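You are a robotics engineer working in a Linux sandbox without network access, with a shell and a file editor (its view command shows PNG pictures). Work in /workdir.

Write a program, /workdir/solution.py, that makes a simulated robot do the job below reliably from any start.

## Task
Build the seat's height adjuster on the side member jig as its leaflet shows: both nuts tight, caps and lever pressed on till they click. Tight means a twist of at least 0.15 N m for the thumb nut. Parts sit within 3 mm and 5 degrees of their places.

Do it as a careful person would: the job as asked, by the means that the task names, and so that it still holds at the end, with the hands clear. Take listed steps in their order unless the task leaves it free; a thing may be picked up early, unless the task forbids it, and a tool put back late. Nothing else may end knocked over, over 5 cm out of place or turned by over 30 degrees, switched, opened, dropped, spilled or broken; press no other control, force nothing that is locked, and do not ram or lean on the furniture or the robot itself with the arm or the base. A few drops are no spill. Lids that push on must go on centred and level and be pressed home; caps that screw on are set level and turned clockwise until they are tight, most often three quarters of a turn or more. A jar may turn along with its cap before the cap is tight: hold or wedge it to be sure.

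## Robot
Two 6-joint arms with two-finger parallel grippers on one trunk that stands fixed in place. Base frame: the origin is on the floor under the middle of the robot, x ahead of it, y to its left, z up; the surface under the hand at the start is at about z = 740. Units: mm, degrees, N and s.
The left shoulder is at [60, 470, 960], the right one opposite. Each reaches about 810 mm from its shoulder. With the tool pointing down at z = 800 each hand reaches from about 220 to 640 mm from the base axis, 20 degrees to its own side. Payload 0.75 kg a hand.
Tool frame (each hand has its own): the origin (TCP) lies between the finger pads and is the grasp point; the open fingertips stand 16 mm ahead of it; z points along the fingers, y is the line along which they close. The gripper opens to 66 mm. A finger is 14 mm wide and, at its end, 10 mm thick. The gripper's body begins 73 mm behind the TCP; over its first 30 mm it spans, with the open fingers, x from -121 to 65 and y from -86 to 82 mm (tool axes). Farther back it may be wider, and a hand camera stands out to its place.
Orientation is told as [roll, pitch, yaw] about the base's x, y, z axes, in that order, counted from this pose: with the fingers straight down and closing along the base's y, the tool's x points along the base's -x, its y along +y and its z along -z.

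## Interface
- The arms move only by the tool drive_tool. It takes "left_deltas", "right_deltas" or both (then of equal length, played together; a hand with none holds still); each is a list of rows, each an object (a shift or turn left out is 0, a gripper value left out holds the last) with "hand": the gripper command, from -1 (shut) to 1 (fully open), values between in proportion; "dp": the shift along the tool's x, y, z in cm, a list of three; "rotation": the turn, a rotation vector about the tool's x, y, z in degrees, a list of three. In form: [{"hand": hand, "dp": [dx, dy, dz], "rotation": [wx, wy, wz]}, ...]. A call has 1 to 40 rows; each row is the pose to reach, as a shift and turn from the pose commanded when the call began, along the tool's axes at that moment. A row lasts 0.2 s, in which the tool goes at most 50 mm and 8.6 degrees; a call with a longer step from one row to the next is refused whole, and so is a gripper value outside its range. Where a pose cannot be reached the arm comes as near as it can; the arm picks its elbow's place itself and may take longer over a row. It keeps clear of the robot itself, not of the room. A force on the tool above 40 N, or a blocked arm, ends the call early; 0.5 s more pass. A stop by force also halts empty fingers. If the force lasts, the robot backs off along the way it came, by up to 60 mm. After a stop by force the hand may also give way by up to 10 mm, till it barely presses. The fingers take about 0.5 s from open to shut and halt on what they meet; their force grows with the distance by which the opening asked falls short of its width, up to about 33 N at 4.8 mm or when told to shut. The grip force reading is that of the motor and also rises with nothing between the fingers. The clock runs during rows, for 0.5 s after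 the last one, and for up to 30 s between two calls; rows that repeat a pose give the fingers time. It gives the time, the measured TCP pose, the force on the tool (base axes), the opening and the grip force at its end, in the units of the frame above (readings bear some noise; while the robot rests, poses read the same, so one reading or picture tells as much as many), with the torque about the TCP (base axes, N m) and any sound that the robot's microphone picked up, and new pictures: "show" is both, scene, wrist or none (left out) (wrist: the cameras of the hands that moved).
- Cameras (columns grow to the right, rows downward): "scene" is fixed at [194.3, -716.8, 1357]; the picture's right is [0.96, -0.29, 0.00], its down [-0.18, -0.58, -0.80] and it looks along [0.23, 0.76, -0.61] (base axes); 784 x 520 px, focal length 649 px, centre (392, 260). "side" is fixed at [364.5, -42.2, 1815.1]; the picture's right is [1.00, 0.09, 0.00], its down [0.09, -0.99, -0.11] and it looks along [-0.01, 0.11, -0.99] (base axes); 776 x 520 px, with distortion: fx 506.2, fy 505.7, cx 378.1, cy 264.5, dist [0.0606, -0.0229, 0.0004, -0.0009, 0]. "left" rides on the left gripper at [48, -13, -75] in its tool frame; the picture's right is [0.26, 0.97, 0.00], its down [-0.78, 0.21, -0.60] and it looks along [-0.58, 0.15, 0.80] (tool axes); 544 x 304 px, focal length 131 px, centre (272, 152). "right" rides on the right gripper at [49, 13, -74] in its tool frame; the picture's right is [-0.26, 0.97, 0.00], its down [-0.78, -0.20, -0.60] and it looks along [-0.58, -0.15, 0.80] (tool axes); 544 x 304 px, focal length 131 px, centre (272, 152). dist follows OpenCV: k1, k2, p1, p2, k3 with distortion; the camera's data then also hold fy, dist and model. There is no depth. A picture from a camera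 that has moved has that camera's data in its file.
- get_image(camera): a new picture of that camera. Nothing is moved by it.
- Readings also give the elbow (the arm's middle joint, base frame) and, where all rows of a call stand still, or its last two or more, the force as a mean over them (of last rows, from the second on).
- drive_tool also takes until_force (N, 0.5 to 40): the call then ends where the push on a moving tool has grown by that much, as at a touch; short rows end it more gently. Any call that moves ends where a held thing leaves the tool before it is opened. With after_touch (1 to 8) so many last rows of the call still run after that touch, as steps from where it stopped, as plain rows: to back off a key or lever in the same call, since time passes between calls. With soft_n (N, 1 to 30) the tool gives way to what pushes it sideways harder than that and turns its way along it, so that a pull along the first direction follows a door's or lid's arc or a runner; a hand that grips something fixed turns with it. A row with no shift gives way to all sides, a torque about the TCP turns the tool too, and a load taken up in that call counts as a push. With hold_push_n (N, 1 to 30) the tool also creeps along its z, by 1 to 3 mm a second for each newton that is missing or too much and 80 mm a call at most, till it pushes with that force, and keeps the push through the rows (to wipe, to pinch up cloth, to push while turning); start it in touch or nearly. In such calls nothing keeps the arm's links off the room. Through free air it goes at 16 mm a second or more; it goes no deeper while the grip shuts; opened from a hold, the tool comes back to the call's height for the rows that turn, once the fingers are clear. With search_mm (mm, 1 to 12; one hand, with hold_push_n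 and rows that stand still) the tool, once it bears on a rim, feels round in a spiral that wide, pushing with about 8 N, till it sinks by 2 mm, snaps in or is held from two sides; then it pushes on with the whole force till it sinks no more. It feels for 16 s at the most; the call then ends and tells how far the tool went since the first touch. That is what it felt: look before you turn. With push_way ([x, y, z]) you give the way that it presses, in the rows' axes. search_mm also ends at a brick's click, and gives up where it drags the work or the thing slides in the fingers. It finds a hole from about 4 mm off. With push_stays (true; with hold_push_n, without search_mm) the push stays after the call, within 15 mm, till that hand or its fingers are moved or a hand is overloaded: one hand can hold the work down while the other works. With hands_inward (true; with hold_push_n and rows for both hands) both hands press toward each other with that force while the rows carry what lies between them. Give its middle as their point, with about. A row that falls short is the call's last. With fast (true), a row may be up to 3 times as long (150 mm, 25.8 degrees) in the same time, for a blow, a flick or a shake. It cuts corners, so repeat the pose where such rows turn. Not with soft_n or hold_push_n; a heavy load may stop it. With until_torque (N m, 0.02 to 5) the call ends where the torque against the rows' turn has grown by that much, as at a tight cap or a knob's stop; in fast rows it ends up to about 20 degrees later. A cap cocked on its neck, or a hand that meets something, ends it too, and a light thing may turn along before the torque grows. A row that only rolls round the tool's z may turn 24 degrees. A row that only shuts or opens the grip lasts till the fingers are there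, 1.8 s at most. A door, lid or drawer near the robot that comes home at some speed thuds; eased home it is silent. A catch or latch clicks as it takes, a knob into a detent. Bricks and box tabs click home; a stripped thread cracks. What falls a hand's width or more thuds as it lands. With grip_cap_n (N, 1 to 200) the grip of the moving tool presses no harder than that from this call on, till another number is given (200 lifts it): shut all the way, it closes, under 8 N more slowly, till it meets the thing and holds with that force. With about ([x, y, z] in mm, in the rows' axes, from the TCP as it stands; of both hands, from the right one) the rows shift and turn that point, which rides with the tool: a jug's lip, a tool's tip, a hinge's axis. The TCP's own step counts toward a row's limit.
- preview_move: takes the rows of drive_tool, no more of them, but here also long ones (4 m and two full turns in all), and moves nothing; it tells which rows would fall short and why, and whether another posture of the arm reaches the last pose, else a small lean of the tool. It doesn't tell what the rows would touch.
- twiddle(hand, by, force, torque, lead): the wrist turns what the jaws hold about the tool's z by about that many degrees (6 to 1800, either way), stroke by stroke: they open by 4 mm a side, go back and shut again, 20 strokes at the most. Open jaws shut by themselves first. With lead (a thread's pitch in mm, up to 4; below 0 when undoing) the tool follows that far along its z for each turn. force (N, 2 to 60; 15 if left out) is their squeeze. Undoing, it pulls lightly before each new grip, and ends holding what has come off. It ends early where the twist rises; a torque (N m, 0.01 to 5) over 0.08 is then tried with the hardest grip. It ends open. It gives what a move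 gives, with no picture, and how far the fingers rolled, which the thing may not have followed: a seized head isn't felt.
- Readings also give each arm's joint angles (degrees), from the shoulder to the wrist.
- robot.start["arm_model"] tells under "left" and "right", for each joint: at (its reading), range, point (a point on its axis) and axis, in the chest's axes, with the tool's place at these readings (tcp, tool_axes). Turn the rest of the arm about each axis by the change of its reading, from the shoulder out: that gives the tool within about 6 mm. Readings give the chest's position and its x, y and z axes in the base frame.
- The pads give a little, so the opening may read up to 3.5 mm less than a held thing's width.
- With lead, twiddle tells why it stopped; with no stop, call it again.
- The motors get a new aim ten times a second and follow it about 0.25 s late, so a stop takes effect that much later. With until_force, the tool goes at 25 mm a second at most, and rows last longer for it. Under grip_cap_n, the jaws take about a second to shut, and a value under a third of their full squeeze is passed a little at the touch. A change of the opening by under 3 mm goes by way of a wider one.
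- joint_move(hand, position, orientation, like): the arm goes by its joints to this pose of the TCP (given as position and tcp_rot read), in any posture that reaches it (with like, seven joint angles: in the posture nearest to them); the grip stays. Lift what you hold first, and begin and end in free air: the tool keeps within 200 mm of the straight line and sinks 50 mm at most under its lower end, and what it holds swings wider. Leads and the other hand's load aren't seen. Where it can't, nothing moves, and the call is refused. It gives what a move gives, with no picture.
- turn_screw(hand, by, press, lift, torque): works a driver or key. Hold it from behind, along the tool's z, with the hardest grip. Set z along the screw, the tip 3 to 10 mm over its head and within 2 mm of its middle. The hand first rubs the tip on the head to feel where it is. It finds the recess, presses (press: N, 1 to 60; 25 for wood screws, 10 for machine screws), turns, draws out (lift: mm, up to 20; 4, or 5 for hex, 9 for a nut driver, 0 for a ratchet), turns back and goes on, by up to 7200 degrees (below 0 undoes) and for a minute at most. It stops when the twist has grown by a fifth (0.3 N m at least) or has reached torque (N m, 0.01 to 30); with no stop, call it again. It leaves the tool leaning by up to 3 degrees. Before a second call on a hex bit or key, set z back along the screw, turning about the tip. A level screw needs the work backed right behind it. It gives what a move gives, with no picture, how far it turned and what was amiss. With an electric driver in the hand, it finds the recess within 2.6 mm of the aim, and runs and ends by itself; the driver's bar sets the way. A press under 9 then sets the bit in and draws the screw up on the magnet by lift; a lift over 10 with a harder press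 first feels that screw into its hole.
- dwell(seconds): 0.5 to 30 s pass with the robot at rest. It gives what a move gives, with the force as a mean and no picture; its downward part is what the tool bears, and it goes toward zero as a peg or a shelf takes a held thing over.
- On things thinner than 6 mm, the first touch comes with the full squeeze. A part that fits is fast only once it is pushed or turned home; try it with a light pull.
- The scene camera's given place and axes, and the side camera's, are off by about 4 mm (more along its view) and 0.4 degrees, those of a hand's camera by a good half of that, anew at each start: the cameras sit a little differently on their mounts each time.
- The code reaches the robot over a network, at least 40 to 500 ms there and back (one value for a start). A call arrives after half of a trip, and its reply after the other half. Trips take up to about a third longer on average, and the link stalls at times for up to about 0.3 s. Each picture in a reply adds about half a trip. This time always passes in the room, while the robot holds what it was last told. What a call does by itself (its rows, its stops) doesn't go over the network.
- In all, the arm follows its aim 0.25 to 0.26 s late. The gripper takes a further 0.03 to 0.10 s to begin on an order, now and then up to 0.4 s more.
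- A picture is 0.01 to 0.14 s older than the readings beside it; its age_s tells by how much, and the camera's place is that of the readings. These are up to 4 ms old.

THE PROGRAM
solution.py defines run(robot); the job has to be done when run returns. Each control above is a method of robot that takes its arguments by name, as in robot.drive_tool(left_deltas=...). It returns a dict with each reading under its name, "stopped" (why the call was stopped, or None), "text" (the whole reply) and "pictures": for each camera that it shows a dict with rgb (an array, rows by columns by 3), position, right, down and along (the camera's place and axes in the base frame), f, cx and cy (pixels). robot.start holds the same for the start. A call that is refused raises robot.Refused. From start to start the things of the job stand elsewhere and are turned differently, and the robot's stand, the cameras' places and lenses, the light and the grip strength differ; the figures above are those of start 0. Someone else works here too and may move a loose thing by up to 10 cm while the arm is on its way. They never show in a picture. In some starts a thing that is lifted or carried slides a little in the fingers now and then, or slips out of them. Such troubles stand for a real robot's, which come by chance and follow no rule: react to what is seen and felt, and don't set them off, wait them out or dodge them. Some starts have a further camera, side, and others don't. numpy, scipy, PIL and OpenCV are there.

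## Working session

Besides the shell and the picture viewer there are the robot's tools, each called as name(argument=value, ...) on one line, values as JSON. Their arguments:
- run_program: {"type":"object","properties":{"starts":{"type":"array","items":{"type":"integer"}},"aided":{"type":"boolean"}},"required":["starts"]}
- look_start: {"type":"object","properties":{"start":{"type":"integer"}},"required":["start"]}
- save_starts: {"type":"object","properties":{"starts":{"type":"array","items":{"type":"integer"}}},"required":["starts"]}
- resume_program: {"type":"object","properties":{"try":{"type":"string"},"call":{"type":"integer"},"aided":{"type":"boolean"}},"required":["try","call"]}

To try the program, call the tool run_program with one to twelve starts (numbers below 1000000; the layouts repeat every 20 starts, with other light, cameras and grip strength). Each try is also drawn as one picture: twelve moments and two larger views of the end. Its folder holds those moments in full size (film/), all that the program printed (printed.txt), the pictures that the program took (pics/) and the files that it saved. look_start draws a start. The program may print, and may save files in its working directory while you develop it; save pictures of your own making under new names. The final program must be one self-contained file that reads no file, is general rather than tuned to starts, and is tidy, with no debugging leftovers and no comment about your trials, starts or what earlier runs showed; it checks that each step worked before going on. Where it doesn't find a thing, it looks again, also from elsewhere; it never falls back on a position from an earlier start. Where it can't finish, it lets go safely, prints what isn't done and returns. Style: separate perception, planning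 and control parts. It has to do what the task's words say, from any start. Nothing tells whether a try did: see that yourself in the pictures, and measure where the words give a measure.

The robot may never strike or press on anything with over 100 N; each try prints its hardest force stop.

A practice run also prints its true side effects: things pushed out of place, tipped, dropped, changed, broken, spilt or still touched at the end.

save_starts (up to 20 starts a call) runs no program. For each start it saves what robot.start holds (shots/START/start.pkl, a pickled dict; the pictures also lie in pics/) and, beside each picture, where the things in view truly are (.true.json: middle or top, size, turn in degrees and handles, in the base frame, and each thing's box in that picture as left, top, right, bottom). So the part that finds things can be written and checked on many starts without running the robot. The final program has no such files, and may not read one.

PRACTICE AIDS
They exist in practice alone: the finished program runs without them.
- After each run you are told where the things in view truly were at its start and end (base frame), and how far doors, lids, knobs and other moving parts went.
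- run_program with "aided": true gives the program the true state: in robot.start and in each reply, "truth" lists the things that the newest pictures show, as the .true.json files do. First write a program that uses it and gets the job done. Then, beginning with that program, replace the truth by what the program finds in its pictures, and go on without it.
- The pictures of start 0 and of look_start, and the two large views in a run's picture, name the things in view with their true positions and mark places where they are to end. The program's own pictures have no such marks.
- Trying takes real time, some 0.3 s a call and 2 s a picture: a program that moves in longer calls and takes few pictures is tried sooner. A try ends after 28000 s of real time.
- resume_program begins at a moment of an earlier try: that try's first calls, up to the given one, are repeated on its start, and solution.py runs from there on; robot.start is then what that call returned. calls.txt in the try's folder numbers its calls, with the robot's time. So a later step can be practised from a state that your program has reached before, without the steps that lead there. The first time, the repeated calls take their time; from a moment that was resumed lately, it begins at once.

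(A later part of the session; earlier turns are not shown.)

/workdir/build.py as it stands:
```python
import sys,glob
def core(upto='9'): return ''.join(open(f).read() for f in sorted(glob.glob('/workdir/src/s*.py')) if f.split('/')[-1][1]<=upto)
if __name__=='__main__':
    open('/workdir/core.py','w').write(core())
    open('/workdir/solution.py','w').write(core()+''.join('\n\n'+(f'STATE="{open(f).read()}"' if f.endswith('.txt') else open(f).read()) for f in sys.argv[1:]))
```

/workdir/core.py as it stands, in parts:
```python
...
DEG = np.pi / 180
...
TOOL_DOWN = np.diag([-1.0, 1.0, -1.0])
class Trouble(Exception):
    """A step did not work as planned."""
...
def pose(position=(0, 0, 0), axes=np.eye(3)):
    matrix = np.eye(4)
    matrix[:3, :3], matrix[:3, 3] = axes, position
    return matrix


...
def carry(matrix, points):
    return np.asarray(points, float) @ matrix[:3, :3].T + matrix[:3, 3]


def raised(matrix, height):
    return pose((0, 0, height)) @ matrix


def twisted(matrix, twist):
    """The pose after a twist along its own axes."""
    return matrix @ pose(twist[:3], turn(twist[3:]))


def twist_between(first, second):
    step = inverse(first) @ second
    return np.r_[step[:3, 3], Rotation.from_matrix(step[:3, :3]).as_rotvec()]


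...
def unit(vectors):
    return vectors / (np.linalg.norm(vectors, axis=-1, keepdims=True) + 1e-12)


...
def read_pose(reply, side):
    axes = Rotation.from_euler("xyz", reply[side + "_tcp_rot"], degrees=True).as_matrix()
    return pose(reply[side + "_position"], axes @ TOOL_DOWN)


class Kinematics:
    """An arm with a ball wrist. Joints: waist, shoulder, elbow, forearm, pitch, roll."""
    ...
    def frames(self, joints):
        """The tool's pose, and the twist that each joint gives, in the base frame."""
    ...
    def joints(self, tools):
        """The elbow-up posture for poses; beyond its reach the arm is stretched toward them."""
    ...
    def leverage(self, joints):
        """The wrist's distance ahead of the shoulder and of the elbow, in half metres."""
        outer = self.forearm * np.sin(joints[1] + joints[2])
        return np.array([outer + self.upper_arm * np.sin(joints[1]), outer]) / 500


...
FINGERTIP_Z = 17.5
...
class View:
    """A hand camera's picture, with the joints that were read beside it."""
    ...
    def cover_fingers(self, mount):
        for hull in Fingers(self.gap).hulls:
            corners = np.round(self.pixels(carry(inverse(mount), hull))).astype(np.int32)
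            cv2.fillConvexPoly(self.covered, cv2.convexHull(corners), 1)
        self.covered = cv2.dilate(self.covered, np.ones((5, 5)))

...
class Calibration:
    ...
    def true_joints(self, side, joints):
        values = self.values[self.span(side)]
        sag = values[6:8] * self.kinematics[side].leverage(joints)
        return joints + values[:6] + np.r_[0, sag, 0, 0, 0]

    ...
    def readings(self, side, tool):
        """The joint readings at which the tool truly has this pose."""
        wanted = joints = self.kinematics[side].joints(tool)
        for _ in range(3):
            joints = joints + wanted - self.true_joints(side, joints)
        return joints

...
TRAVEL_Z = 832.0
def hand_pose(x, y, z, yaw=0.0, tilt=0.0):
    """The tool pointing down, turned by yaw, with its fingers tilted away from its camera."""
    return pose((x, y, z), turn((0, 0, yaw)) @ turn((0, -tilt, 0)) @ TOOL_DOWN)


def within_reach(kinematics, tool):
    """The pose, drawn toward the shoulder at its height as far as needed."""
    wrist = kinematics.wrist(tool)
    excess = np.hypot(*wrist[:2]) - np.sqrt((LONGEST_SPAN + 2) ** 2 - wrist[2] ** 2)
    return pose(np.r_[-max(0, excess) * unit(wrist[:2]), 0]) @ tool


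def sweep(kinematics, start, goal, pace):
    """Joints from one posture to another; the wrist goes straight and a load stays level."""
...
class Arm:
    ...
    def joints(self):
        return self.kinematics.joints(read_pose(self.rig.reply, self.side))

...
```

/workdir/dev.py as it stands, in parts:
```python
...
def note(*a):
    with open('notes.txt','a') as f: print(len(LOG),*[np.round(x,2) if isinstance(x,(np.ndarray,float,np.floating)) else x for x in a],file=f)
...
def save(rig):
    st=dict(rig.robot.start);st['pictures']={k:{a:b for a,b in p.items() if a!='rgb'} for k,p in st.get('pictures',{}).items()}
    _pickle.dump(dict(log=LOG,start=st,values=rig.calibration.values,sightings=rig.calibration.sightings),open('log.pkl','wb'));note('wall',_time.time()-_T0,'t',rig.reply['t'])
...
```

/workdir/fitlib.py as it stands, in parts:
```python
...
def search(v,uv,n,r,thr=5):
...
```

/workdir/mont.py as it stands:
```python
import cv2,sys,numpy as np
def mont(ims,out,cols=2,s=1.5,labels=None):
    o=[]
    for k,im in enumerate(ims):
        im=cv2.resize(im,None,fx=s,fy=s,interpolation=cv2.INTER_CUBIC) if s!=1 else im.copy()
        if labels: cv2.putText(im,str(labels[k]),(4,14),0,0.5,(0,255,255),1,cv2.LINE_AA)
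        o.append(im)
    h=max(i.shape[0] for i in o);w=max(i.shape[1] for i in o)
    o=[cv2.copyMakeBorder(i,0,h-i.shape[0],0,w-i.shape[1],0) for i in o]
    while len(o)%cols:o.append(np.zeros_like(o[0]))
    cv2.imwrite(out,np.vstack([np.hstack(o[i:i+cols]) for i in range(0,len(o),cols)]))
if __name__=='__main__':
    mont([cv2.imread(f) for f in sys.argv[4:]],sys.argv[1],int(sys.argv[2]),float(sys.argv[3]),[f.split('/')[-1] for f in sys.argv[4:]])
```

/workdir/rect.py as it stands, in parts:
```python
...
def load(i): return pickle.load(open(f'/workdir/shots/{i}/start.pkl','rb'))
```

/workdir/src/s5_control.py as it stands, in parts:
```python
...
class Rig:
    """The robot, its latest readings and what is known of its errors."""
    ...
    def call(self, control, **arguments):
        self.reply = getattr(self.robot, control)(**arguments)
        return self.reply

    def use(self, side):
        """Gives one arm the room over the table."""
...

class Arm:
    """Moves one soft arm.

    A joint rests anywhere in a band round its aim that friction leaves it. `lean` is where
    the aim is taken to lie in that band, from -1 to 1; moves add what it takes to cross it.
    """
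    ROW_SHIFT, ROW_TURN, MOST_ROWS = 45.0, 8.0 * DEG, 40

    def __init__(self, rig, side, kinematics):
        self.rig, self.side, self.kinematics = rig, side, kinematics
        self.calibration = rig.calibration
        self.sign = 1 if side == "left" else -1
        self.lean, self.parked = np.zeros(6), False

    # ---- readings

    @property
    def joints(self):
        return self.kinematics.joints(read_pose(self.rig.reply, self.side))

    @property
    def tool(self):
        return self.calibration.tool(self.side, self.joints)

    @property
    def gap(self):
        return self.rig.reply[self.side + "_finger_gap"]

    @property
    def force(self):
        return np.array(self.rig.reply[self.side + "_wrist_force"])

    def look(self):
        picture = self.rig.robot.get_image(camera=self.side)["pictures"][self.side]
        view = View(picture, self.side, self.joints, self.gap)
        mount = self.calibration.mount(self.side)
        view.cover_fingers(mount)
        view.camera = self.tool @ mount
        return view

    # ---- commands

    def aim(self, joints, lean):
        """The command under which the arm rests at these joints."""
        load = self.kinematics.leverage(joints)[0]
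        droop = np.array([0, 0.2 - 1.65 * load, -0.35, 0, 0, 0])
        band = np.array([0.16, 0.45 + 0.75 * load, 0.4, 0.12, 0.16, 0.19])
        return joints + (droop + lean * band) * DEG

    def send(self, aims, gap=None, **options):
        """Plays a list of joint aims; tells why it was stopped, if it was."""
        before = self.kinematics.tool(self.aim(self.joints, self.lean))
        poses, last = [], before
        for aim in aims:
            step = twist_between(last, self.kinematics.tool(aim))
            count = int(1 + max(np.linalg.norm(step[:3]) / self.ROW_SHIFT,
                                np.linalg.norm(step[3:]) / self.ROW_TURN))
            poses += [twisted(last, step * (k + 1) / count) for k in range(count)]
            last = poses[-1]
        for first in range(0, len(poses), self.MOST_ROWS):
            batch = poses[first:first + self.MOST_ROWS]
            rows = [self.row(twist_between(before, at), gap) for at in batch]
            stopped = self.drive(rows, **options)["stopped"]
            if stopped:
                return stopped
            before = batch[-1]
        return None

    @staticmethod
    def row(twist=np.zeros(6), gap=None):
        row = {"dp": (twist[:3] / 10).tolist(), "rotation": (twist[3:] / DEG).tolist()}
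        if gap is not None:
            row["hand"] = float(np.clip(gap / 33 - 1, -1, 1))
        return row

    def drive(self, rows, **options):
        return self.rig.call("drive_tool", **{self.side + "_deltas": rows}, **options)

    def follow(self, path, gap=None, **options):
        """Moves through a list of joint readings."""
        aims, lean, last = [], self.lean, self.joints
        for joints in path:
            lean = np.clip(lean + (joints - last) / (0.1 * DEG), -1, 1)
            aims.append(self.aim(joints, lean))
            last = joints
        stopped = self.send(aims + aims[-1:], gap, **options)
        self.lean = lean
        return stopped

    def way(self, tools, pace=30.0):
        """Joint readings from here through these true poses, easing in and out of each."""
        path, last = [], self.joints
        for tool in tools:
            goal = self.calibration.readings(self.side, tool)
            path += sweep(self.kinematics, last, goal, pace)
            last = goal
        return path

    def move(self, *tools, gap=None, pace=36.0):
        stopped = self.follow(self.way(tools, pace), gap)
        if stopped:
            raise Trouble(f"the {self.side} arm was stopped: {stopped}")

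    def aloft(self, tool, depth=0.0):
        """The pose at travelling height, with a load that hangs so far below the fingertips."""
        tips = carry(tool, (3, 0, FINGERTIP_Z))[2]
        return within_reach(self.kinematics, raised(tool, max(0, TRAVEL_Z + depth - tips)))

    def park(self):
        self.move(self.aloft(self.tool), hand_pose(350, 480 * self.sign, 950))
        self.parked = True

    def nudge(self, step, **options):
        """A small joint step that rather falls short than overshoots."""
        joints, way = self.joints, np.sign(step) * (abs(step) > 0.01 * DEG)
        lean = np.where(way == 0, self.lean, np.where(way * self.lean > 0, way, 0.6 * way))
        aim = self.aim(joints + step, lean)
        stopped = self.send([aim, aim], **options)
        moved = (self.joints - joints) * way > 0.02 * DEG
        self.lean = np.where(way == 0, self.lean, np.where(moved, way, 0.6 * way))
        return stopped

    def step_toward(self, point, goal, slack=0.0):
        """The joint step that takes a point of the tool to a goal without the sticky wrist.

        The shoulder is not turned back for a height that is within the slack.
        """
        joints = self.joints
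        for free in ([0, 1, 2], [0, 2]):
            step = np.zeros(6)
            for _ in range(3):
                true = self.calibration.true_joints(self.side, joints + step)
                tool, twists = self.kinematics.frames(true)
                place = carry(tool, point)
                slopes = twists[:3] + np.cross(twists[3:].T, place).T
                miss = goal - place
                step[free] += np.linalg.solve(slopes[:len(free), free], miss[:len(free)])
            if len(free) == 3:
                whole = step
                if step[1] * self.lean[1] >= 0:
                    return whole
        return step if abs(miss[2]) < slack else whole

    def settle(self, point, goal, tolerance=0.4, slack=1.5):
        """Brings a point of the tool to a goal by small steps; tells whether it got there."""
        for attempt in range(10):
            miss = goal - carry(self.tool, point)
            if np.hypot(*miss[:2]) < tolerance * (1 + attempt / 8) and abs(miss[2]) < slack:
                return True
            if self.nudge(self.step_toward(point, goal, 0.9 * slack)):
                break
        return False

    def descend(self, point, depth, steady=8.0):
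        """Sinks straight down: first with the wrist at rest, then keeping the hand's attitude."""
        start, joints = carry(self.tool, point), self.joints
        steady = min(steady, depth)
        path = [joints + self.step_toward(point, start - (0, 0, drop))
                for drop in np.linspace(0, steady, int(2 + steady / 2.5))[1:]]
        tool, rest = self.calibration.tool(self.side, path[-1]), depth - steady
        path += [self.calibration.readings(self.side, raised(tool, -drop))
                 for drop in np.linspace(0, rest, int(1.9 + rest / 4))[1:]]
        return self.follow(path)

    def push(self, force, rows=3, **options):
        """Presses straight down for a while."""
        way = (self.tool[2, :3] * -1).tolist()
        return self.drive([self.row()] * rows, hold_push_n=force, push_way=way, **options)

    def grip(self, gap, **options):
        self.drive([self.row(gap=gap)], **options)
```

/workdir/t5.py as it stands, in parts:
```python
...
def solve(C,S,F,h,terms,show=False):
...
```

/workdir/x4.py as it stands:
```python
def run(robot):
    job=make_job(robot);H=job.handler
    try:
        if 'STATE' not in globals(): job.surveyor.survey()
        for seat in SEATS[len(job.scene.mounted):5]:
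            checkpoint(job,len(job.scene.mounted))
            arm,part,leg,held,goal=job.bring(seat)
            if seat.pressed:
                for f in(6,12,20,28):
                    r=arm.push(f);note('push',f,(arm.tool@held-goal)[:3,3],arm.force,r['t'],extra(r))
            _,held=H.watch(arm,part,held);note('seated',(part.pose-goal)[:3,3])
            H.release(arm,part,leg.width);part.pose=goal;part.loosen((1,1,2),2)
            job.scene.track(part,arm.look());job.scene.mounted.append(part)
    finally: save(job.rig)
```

```bash
cd /workdir; python3 - <<'E'
from dv import *
for name,a,b in(('011_start0',2,20),('010_start0',100,112)):
    d=pickle.load(open(f'runs/{name}/log.pkl','rb'));K=Kinematics(d['start'],'left')
    for e in d['log'][a:b]:
        if e['kind']=='call':
            r=e['reply'];q=K.joints(read_pose(r,'left'))/DEG;j=np.array(r['left_joint angles']);print(e['n'],j[[1,3,5]],q[[1,2,4]],q[[1,2,4]]-j[[1,3,5]],r['left_position'],r['left_wrist_force'])
E
```

```text
3 [54.  43.8 82.4] [65.09 32.81 82.24] [ 11.09 -10.99  -0.16] [458.5, 56.8, 847.9] [-14.8, 15.3, -1.0]
4 [54.2 42.7 83.2] [65.34 31.61 83.06] [ 11.14 -11.09  -0.14] [460.5, 56.4, 851.7] [4.1, -5.1, -1.1]
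5 [54.1 43.1 82.8] [65.23 32.04 82.66] [ 11.13 -11.06  -0.14] [460.2, 56.4, 850.5] [11.6, -11.8, -1.0]
6 [54.1 43.4 82.6] [65.24 32.29 82.54] [ 11.14 -11.11  -0.06] [459.8, 56.9, 849.1] [-8.7, 9.7, 0.4]
7 [54.2 43.3 82.7] [65.31 32.21 82.62] [ 11.11 -11.09  -0.08] [460.2, 57.4, 848.8] [-10.9, 9.8, 0.2]
8 [54.2 44.5 82.2] [65.3  33.48 82.  ] [ 11.1  -11.02  -0.2 ] [458.0, 59.7, 842.4] [7.8, -8.8, 1.6]
9 [54.2 44.6 82.1] [65.36 33.51 82.05] [ 11.16 -11.09  -0.05] [457.8, 60.1, 841.6] [5.2, -4.9, 0.9]
10 [54.2 43.6 82.7] [65.41 32.38 82.71] [ 11.21 -11.22   0.01] [459.4, 58.3, 847.0] [-14.5, 14.5, -0.7]
11 [54.2 43.4 82.7] [65.41 32.29 82.65] [ 11.21 -11.11  -0.05] [459.9, 58.0, 847.4] [-11.2, 10.6, 0.5]
12 [54.7 43.1 83. ] [65.84 31.96 82.91] [ 11.14 -11.14  -0.09] [459.9, 58.5, 844.8] [-14.3, 14.6, -0.9]
13 [54.9 42.8 82.9] [66.15 31.49 82.92] [ 11.25 -11.31   0.02] [460.8, 57.6, 844.1] [-4.0, 3.0, 2.5]
14 [54.9 42.7 83.2] [66.13 31.4  83.24] [ 11.23 -11.3    0.04] [460.3, 58.1, 844.8] [-6.4, 7.2, -3.7]
15 [55.1 42.8 82.9] [66.35 31.61 82.89] [ 11.25 -11.19  -0.01] [460.4, 58.3, 841.5] [-12.1, 13.0, 0.0]
16 [55.4 43.4 82.8] [66.59 32.18 82.72] [ 11.19 -11.22  -0.08] [458.8, 60.0, 836.2] [8.3, -7.3, 1.0]
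17 [55.4 43.1 83. ] [66.58 31.86 82.98] [ 11.18 -11.24  -0.02] [459.1, 59.6, 837.9] [-14.1, 14.9, -1.2]
18 [55.4 43.1 82.6] [66.61 31.86 82.59] [ 11.21 -11.24  -0.01] [460.1, 58.8, 837.6] [-2.2, 2.7, 2.7]
19 [55.5 43.3 82.3] [66.79 32.07 82.34] [ 11.29 -11.23   0.04] [459.6, 58.9, 834.7] [1.9, -4.2, 3.6]
20 [34.5 74.1 72.6] [45.76 62.85 72.6 ] [ 11.26 -11.25  -0.  ] [399.3, 103.8, 878.1] [10.5, -11.4, -2.5]
101 [68.3 23.7 90.2] [79.65 12.33 90.32] [ 11.35 -11.37   0.12] [368.7, -36.0, 805.2] [-10.1, 16.8, 0.7]
103 [70.4 20.2 91.3] [81.73  8.82 91.34] [ 11.33 -11.38   0.04] [370.6, -38.8, 801.7] [-9.0, 14.2, 0.3]
104 [70.5 21.3 91. ] [81.52 10.48 90.71] [ 11.02 -10.82  -0.29] [367.9, -36.7, 795.3] [-8.2, 15.2, -0.3]
105 [70.3 15.9 93.2] [81.88  3.99 93.6 ] [ 11.58 -11.91   0.4 ] [373.9, -45.9, 825.3] [-5.2, 8.5, -0.7]
106 [70.8 21.7 90.6] [82.13 10.34 90.72] [ 11.33 -11.36   0.12] [368.4, -34.9, 789.7] [4.8, -10.0, 2.7]
107 [70.5 18.8 93.1] [81.89  7.29 93.2 ] [ 11.39 -11.51   0.1 ] [369.7, -37.5, 808.1] [-5.9, 9.9, -0.9]
108 [70.9 21.9 90.2] [82.05 10.8  90.11] [ 11.15 -11.1   -0.09] [366.5, -36.8, 788.1] [10.0, -13.1, 6.7]
109 [70.7 17.9 93.1] [81.78  7.01 92.85] [ 11.08 -10.89  -0.25] [370.9, -39.6, 810.6] [-4.3, 7.6, -2.8]
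110 [71.1 21.5 90.2] [82.26 10.36 90.21] [ 11.16 -11.14   0.01] [368.1, -36.6, 788.2] [8.6, -13.6, 5.6]
111 [70.9 15.6 94.4] [82.26  4.1  94.58] [ 11.36 -11.5    0.18] [371.8, -41.7, 820.7] [-1.8, 3.3, -0.8]
112 [70.7 22.4 90. ] [82.09 10.73 90.2 ] [ 11.39 -11.67   0.2 ] [367.5, -36.0, 788.1] [9.5, -14.4, 4.7]
```

```bash
cd /workdir; cat > t15.py <<'E'
from dv import *
import re
def tau(K,r,side):
    q=K.joints(read_pose(r,side));T,tw=K.frames(q);F=np.array(r[side+'_wrist_force']);M=np.array(r[side+'_ft_torque'])
    return -(tw[:3].T@F/1000+tw[3:].T@(M+np.cross(T[:3,3]/1000,F)))
if __name__=='__main__':
    d=pickle.load(open(f'runs/011_start0/log.pkl','rb'));K=Kinematics(d['start'],'left');N={int(l.split()[0]):l for l in open('runs/011_start0/notes.txt') if 'qc-q' in l}
    for e in d['log']:
        if e['n'] in N:
            dq=np.array(re.search(r'qc-q \[(.*?)\]',N[e['n']])[1].split(),float);print(e['n'],e['control'][:5],dq,tau(K,e['reply'],'left'))
E
python3 t15.py
```

```text
3 joint [ 0.15  0.03 -1.56  0.15  0.66  0.23] [-0.01 -2.78 -5.25  0.05 -4.07  0.03]
4 drive [ 0.09 -2.21 -0.36  0.   -0.16  0.19] [ 0.36 -0.03  1.1   0.08  1.19 -0.01]
5 dwell [ 0.13 -2.11 -0.8  -0.07  0.23  0.24] [-0.08  1.03  3.43 -0.09  3.1  -0.  ]
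6 drive [ 0.08 -0.12 -1.05  0.07  0.36  0.17] [-0.28 -0.96 -2.74 -0.15 -2.35 -0.  ]
7 dwell [-0.01 -0.19 -0.97  0.14  0.28  0.07] [ 0.57 -1.29 -3.22  0.12 -2.7   0.01]
8 drive [ 0.01 -0.97 -0.63  0.08  0.09  0.09] [0.28 2.06 3.12 0.01 2.11 0.02]
9 dwell [-0.01 -1.04 -0.67  0.09  0.05  0.08] [-0.17  1.17  1.83 -0.1   1.23 -0.01]
10 drive [ 0.   -0.28 -1.13  0.08  0.18  0.09] [ 0.15 -2.46 -4.88  0.   -3.84  0.03]
11 dwell [-0.01 -0.29 -1.04  0.08  0.24  0.08] [ 0.39 -1.32 -3.42  0.1  -2.95 -0.01]
12 drive [-0.02 -0.32 -0.71  0.01 -0.01  0.07] [ 0.07 -2.68 -4.99  0.07 -3.89 -0.02]
13 drive [-0.02 -0.23 -0.25  0.01 -0.03  0.07] [ 0.45  0.86 -0.45  0.08 -0.99  0.  ]
14 joint [-0.05 -2.2  -0.16  0.08 -0.35  0.04] [-0.24 -2.96 -3.12 -0.01 -1.64 -0.01]
15 joint [-0.04 -0.43 -0.36  0.01  0.    0.05] [-0.2  -1.93 -4.11  0.   -3.37 -0.02]
16 joint [-0.03 -1.46  0.66 -0.05 -0.62  0.07] [-0.5   1.7   2.76 -0.09  1.96  0.01]
17 joint [ 0.   -0.66 -0.61 -0.12 -0.08  0.11] [-0.16 -2.94 -5.1   0.04 -3.84 -0.  ]
18 joint [-0.03 -0.29 -0.61 -0.05  0.3   0.07] [-0.21  1.1  -0.08 -0.03 -0.73  0.03]
19 joint [-0.01 -0.07 -0.82 -0.05  0.55  0.1 ] [ 0.92  2.38  1.89  0.23  0.62 -0.02]
21 joint [ 0.23 -0.16 -1.25 -0.07  0.43  0.24] [ 0.18 -3.27 -4.94  0.15 -4.4   0.03]
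22 drive [ 0.1  -2.4  -0.34 -0.07  0.05  0.1 ] [ 0.12 -2.02 -1.81 -0.01 -1.03  0.02]
23 dwell [ 0.07 -2.18 -0.42 -0.07  0.04  0.07] [ 0.26 -2.21 -1.77  0.04 -0.84  0.04]
24 drive [ 0.04 -0.33 -0.25 -0.    0.1   0.04] [0.32 1.82 1.49 0.01 0.72 0.01]
25 dwell [ 0.02 -0.33 -0.53 -0.    0.23  0.02] [-0.22  1.74  1.15 -0.14  0.3  -0.01]
26 drive [ 0.02 -1.4   0.14  0.01 -0.07  0.02] [0.55 1.71 2.05 0.17 1.57 0.  ]
27 dwell [ 0.04 -1.43  0.15 -0.06 -0.13  0.03] [-0.32 -0.13 -0.06 -0.04  0.06  0.03]
28 drive [-0.   -0.56 -0.87  0.01  0.24 -0.  ] [ 0.09 -2.44 -4.37  0.1  -4.22  0.02]
29 dwell [ 0.02 -0.31 -0.99 -0.07  0.33  0.02] [ 0.62 -2.81 -4.58  0.23 -4.23  0.03]
30 drive [-0.01 -0.12 -1.32  0.08  0.72 -0.01] [0.25 2.6  2.39 0.03 1.42 0.02]
31 drive [ 0.   -0.09 -1.05 -0.06  0.39 -0.  ] [0.58 1.49 0.9  0.27 0.14 0.03]
32 joint [ 0.02 -2.08 -0.58  0.01  0.13  0.02] [-0.06  0.42  1.8  -0.04  2.11  0.  ]
33 joint [ 0.02 -0.15 -0.53  0.08  0.22  0.02] [ 0.02  2.35  1.91 -0.07  0.93  0.01]
34 joint [ 0.   -0.85 -0.45  0.09  0.27 -0.01] [ 0.06  2.5   2.67 -0.03  1.8   0.01]
35 joint [ 0.   -0.12 -1.39  0.09  0.62  0.09] [-0.17 -2.62 -4.55 -0.02 -4.29  0.04]
36 joint [ 0.03 -0.51 -0.52 -0.05 -0.02  0.12] [ 0.49 -2.04 -4.1   0.24 -4.16 -0.01]
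37 joint [ 0.02 -0.35 -0.29 -0.04 -0.15  0.11] [-0.16  0.96 -0.03 -0.14 -0.79 -0.02]
```

```bash
cd /workdir
python3 - <<'E'
p='src/s5_control.py';s=open(p).read()
a=s.index('class Arm:');s=s[:a]+'''class Arm:
    """Moves one soft arm.

    Friction lets a joint rest anywhere in a band round its aim, so an aim lies ahead of its
    goal by half that band. `command` is the pose last commanded, or None where the robot has
    changed it.
    """
    ROW_SHIFT, ROW_TURN, MOST_ROWS = 45.0, 8.0 * DEG, 40

    def __init__(self, rig, side, kinematics):
        self.rig, self.side, self.kinematics = rig, side, kinematics
        self.calibration = rig.calibration
        self.sign = 1 if side == "left" else -1
        self.command, self.parked = None, False

    # ---- readings

    @property
    def joints(self):
        return self.kinematics.joints(read_pose(self.rig.reply, self.side))

    @property
    def tool(self):
        return self.calibration.tool(self.side, self.joints)

    @property
    def gap(self):
        return self.rig.reply[self.side + "_finger_gap"]

    @property
    def force(self):
        return np.array(self.rig.reply[self.side + "_wrist_force"])

    def look(self):
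        picture = self.rig.robot.get_image(camera=self.side)["pictures"][self.side]
        view = View(picture, self.side, self.joints, self.gap)
        mount = self.calibration.mount(self.side)
        view.cover_fingers(mount)
        view.camera = self.tool @ mount
        return view

    # ---- friction

    def aim(self, joints, lean):
        """The aim under which the arm rests at these joints, leaning from -1 to 1 in each band."""
        load = self.kinematics.leverage(joints)[0]
        droop = np.array([0, 0.2 - 1.65 * load, -0.35, 0, 0, 0])
        band = np.array([0.16, 0.45 + 0.75 * load, 0.4, 0.12, 0.16, 0.19])
        return joints + (droop + lean * band) * DEG

    @property
    def lean(self):
        if self.command is None:
            return np.zeros(6)
        middle = self.aim(self.joints, 0)
        return (self.kinematics.joints(self.command) - middle) / (self.aim(self.joints, 1) - middle)

    # ---- commands

    @staticmethod
    def row(twist=np.zeros(6), gap=None):
        row = {"dp": (twist[:3] / 10).tolist(), "rotation": (twist[3:] / DEG).tolist()}
        if gap is not None:
            row["hand"] = float(np.clip(gap / 33 - 1, -1, 1))
        return row

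    def drive(self, rows, **options):
        reply = self.rig.call("drive_tool", **{self.side + "_deltas": rows}, **options)
        if reply["stopped"] or "hold_push_n" in options:
            self.command = None
        return reply

    def send(self, aims, gap=None):
        """Plays a list of joint aims; tells why it was stopped, if it was."""
        known = self.command is not None
        before = self.command if known else self.kinematics.tool(self.aim(self.joints, 0))
        poses, last = [], before
        for aim in aims:
            step = twist_between(last, self.kinematics.tool(aim))
            count = int(1 + max(np.linalg.norm(step[:3]) / self.ROW_SHIFT,
                                np.linalg.norm(step[3:]) / self.ROW_TURN))
            poses += [twisted(last, step * (k + 1) / count) for k in range(count)]
            last = poses[-1]
        for first in range(0, len(poses), self.MOST_ROWS):
            batch = poses[first:first + self.MOST_ROWS]
            stopped = self.drive([self.row(twist_between(before, at), gap) for at in batch])["stopped"]
            if stopped:
                return stopped
            before = batch[-1]
        self.command = last if known else None
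        return None

    def set_command(self, aim):
        """Commands a pose outright, so that the command is known again. For free air."""
        tool = self.kinematics.tool(aim)
        angles = Rotation.from_matrix(tool[:3, :3] @ TOOL_DOWN).as_euler("xyz", degrees=True)
        reply = self.rig.call("joint_move", hand=self.side, position=tool[:3, 3].tolist(),
                              orientation=angles.tolist(),
                              like=list(self.rig.reply[self.side + "_joint angles"]))
        self.command = None if reply["stopped"] else tool

    def aims_along(self, path):
        aims, lean, last = [], self.lean.clip(-1, 1), self.joints
        for joints in path:
            lean = np.clip(lean + (joints - last) / (0.1 * DEG), -1, 1)
            aims.append(self.aim(joints, lean))
            last = joints
        return aims + aims[-1:]

    def move(self, *tools, gap=None, pace=36.0):
        """Goes through these true poses in free air, easing in and out of each."""
        path = [self.joints]
        for tool in tools:
            path += sweep(self.kinematics, path[-1], self.calibration.readings(self.side, tool), pace)
        aims = self.aims_along(path[1:])
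        stopped = self.send(aims, gap)
        if stopped:
            raise Trouble(f"the {self.side} arm was stopped: {stopped}")
        if self.command is None:
            self.set_command(aims[-1])

    def aloft(self, tool, depth=0.0):
        """The pose at travelling height, with a load that hangs so far below the fingertips."""
        tips = carry(tool, (3, 0, FINGERTIP_Z))[2]
        return within_reach(self.kinematics, raised(tool, max(0, TRAVEL_Z + depth - tips)))

    def park(self):
        self.move(self.aloft(self.tool), hand_pose(350, 480 * self.sign, 950))
        self.parked = True

    def step_toward(self, point, goal):
        """The step of waist, shoulder and elbow that takes a point of the tool to a goal.

        Also gives how far each of them moves the point, were it alone.
        """
        step = np.zeros(6)
        for _ in range(3):
            true = self.calibration.true_joints(self.side, self.joints + step)
            tool, twists = self.kinematics.frames(true)
            place = carry(tool, point)
            slopes = (twists[:3] + np.cross(twists[3:].T, place).T)[:, :3]
            step[:3] += np.linalg.solve(slopes, goal - place)
        return step, slopes * step[:3]

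    def nudge(self, step):
        """A small joint step that rather falls short than overshoots."""
        way, lean = np.sign(step), self.lean
        lean = np.where(way == 0, lean, way * np.clip(way * lean, LO, HI))
        lean[3:] = WRIST * lean[3:]
        self.send([self.aim(self.joints + step, lean)] * 2)

    def line_up(self, point, goal, tolerance):
        """From a little above a goal, sets waist and elbow so that the shoulder alone reaches it."""
        for attempt in range(TRIES):
            step, moves = self.step_toward(point, goal)
            outward = unit((goal - self.kinematics.shoulder) * (1, 1, 0))
            slope = moves[:, 1] @ outward / moves[2, 1]
            misses = np.array([np.linalg.norm(moves[:, 0]),
                               abs(moves[:, 2] @ outward - slope * moves[2, 2])])
            if np.hypot(*misses) < tolerance:
                break
            step[[0, 2]] *= misses > 0.5 * tolerance
            fall = -moves[2, 1]
            step[1] *= (fall - 5) / fall if fall > 7 or fall < 0.5 else 0
            self.nudge(step)
        return attempt

    def sink(self, point, height):
        """Lowers a point of the tool to a height by the shoulder alone."""
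        tool, twists = self.kinematics.frames(self.calibration.true_joints(self.side, self.joints))
        place = carry(tool, point)
        slope = (twists[:3, 1] + np.cross(twists[3:, 1], place))[2]
        return np.array([0, (height - place[2]) / slope, 0, 0, 0, 0])

    def push(self, force, rows=3, **options):
        """Presses straight down for a while."""
        way = (self.tool[2, :3] * -1).tolist()
        return self.drive([self.row()] * rows, hold_push_n=force, push_way=way, **options)

    def grip(self, gap, **options):
        self.drive([self.row(gap=gap)], **options)
'''
open(p,'w').write(s)
E
cat > x6.py <<'E'
def run(robot):
    global LO,HI,WRIST,TRIES
    rig=Rig(robot);rng=np.random.default_rng(int(robot.start['left_position'][0]));arm=rig.use('left');K=arm.kinematics;P=np.array([1,0,20.]);out=[]
    TRIES=6
    try:
        for k in range(36):
            span=[400,500,550,570,585,595][k%6];LO,HI,WRIST=[(.7,1.5,0),(.7,1.5,1),(.9,1.1,0)][k//6%3]
            a=rng.uniform(.7,.9);tilt=rng.choice([0,0,15])*DEG;T=hand_pose(0,0,0,-a+rng.uniform(-1,1),tilt);z=840
            w=T[:3,3]-K.hand*T[:3,2];r=np.sqrt(span**2-(z+w[2]-960)**2);T[:3,3]=np.r_[60+r*np.cos(a)-w[0],470-r*np.sin(a)-w[1],z]
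            arm.move(within_reach(K,raised(pose((*rng.uniform(-60,20,2),0))@T,45)),within_reach(K,raised(T,40)),raised(T,8))
            g=carry(T,P);e0=carry(arm.tool,P)-g;n=arm.line_up(P,g,.6);e1=carry(arm.tool,P)-g;st=arm.step_toward(P,g)[0];pred=carry(arm.calibration.tool('left',arm.joints+arm.sink(P,g[2])),P)-g
            arm.nudge(arm.sink(P,g[2]));e2=carry(arm.tool,P)-g;o=unit((g-K.shoulder)*[1,1,0]);f=lambda e:np.array([e@o,np.cross(o,e)[2],e[2]])
            out.append(np.r_[span,k//6%3,n,f(e0),f(e1),f(pred),f(e2)]);note(out[-1])
    finally: np.save('out.npy',np.array(out));save(rig)
E
python3 build.py dev.py x6.py; cat > t16.py <<'E'
import numpy as np,glob,sys
np.set_printoptions(precision=2,suppress=True,linewidth=200)
A=np.vstack([np.load(f) for f in glob.glob(f'runs/{sys.argv[1]}*/out.npy')]);rms=lambda x:np.sqrt((x**2).mean(0))
for c in(0,1):
    for v in np.unique(A[:,c]):
        B=A[A[:,c]==v];print(v,len(B),'n %.1f'%B[:,2].mean(),'e0',B[:,3:6].mean(0),B[:,3:6].std(0),'pred',rms(B[:,9:11]),'end',B[:,12:].mean(0),B[:,12:].std(0),'max %.1f'%np.hypot(B[:,12],B[:,13]).max())
E
```

```text
(no output)
```

run_program(starts=[1,2])

```text
start 1: the program ran to its end; ended at 282 s after 180 calls; force stops 0; side effects: none; picture: runs/012_start1/film.png
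truly, at the start (base frame, mm): pivot bush middle [417.0, 341.0, 745.0], turned -165.0 degrees; pivot bush middle [482.0, 386.0, 745.0], turned 24.0 degrees; front link middle [616.0, 307.0, 755.0], turned -90.0 degrees; toothed link middle [617.0, 127.0, 755.0], turned -90.0 degrees; ratchet unit middle [529.0, -92.0, 760.0], turned -95.0 degrees; retaining cap middle [329.0, 364.0, 747.0], turned -148.0 degrees; retaining cap middle [335.0, 299.0, 747.0], turned -136.0 degrees; retaining cap middle [478.0, 302.0, 747.0], turned -151.0 degrees; retaining cap middle [364.0, 449.0, 747.0], turned -82.0 degrees; thumb nut middle [465.0, -242.0, 748.0], turned 85.0 degrees; thumb nut middle [394.0, -60.0, 748.0], turned 17.0 degrees; height lever middle [396.0, -182.0, 748.0], turned -12.0 degrees; hub cap middle [348.0, -79.0, 747.0], turned 151.0 degrees; link pad middle [617.0, 210.0, 746.0], turned -90.0 degrees
truly, at the end (base frame, mm): pivot bush middle [417.0, 341.0, 745.0], turned -165.0 degrees; pivot bush middle [482.0, 386.0, 745.0], turned 24.0 degrees; front link middle [616.0, 307.0, 755.0], turned -90.0 degrees; toothed link middle [617.0, 127.0, 755.0], turned -90.0 degrees; ratchet unit middle [529.0, -92.0, 760.0], turned -95.0 degrees; retaining cap middle [329.0, 364.0, 747.0], turned -148.0 degrees; retaining cap middle [335.0, 299.0, 747.0], turned -136.0 degrees; retaining cap middle [478.0, 302.0, 747.0], turned -151.0 degrees; retaining cap middle [364.0, 449.0, 747.0], turned -82.0 degrees; thumb nut middle [465.0, -242.0, 748.0], turned 85.0 degrees; thumb nut middle [394.0, -60.0, 748.0], turned 17.0 degrees; height lever middle [396.0, -182.0, 748.0], turned -12.0 degrees; hub cap middle [348.0, -79.0, 747.0], turned 151.0 degrees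; gear middle [430.0, -630.0, 754.0], turned 90.0 degrees; link pad middle [617.0, 210.0, 746.0], turned -90.0 degrees; stripped gear middle [506.0, -630.0, 754.0], turned 90.0 degrees

start 2: the program ran to its end; ended at 315 s after 194 calls; force stops 0; side effects: none; picture: runs/012_start2/film.png
truly, at the start (base frame, mm): pivot bush middle [639.0, 308.0, 745.0], turned -111.0 degrees; pivot bush middle [267.0, 270.0, 745.0], turned 139.0 degrees; front link middle [538.0, 272.0, 755.0], turned -90.0 degrees; toothed link middle [537.0, 92.0, 755.0], turned -90.0 degrees; ratchet unit middle [542.0, -83.0, 760.0], turned 7.0 degrees; retaining cap middle [403.0, 280.0, 747.0], turned 60.0 degrees; retaining cap middle [258.0, 26.0, 747.0], turned -112.0 degrees; retaining cap middle [266.0, 175.0, 747.0], turned -132.0 degrees; retaining cap middle [351.0, 262.0, 747.0], turned 70.0 degrees; thumb nut middle [286.0, -142.0, 748.0], turned -43.0 degrees; thumb nut middle [544.0, -193.0, 748.0], turned 106.0 degrees; height lever middle [443.0, -188.0, 748.0], turned 108.0 degrees; hub cap middle [310.0, -223.0, 747.0], turned 135.0 degrees; link pad middle [538.0, 175.0, 746.0], turned -90.0 degrees; height adjuster leaflet middle [740.0, 1.0, 873.0], turned -86.0 degrees; knurled nut middle [545.0, -420.0, 748.0], turned 90.0 degrees
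truly, at the end (base frame, mm): pivot bush middle [639.0, 308.0, 745.0], turned -111.0 degrees; pivot bush middle [267.0, 270.0, 745.0], turned 139.0 degrees; front link middle [538.0, 272.0, 755.0], turned -90.0 degrees; toothed link middle [537.0, 92.0, 755.0], turned -90.0 degrees; ratchet unit middle [542.0, -83.0, 760.0], turned 7.0 degrees; retaining cap middle [403.0, 280.0, 747.0], turned 60.0 degrees; retaining cap middle [258.0, 26.0, 747.0], turned -112.0 degrees; retaining cap middle [266.0, 175.0, 747.0], turned -132.0 degrees; retaining cap middle [351.0, 262.0, 747.0], turned 70.0 degrees; thumb nut middle [286.0, -142.0, 748.0], turned -43.0 degrees; thumb nut middle [544.0, -193.0, 748.0], turned 106.0 degrees; height lever middle [443.0, -188.0, 748.0], turned 108.0 degrees; hub cap middle [310.0, -223.0, 747.0], turned 135.0 degrees; link pad middle [538.0, 175.0, 746.0], turned -90.0 degrees; height adjuster leaflet middle [740.0, 1.0, 873.0], turned -86.0 degrees; gear middle [380.0, -680.0, 754.0], turned 90.0 degrees
```

```bash
cd /workdir; python3 t16.py 012
```

```text
400.0 12 n 2.2 e0 [-0.22  0.57  7.19] [0.83 0.73 1.49] pred [0.32 0.33] end [0.31 0.04 0.54] [0.59 0.37 0.91] max 1.5
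500.0 12 n 2.5 e0 [-0.23  0.53  7.56] [0.47 0.67 0.52] pred [0.31 0.29] end [0.58 0.09 0.69] [1.09 0.4  1.  ] max 2.2
550.0 12 n 2.5 e0 [-0.19  0.68  7.76] [0.61 0.73 0.95] pred [0.34 0.25] end [0.12 0.01 1.05] [1.23 0.37 1.5 ] max 2.5
570.0 12 n 2.8 e0 [-0.2   0.78  7.54] [0.74 0.71 1.01] pred [0.79 0.32] end [0.49 0.08 0.76] [0.92 0.5  1.26] max 2.0
585.0 12 n 3.6 e0 [0.14 0.9  7.36] [1.09 0.76 1.05] pred [0.84 0.4 ] end [-0.35  0.25 -0.56] [2.16 0.49 2.43] max 5.8
595.0 12 n 3.5 e0 [-0.67  0.4   5.19] [1.58 1.03 1.95] pred [0.47 0.37] end [-1.33  0.16 -1.7 ] [2.76 0.63 4.53] max 7.8
0.0 24 n 2.8 e0 [-0.19  0.45  6.88] [1.15 0.76 1.77] pred [0.5  0.29] end [-0.22  0.26  0.7 ] [1.53 0.39 1.97] max 5.8
1.0 24 n 2.7 e0 [-0.3   0.86  7.23] [1.03 0.71 1.34] pred [0.73 0.31] end [ 0.52 -0.02  0.39] [1.19 0.42 1.81] max 2.5
2.0 24 n 3.1 e0 [-0.2   0.62  7.18] [0.72 0.86 1.38] pred [0.38 0.38] end [-0.39  0.07 -0.7 ] [2.27 0.56 3.25] max 7.8
```

```bash
cd /workdir && wc -l src/*.py dev.py x4.py x6.py build.py
```

```text
  145 src/s0_common.py
  218 src/s1_shapes.py
  200 src/s2_vision.py
  227 src/s3_find.py
  221 src/s4_plan.py
  209 src/s5_control.py
   80 src/s6_survey.py
  125 src/s7_hand.py
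   62 src/s8_job.py
   45 dev.py
   14 x4.py
   14 x6.py
    5 build.py
 1565 total
```

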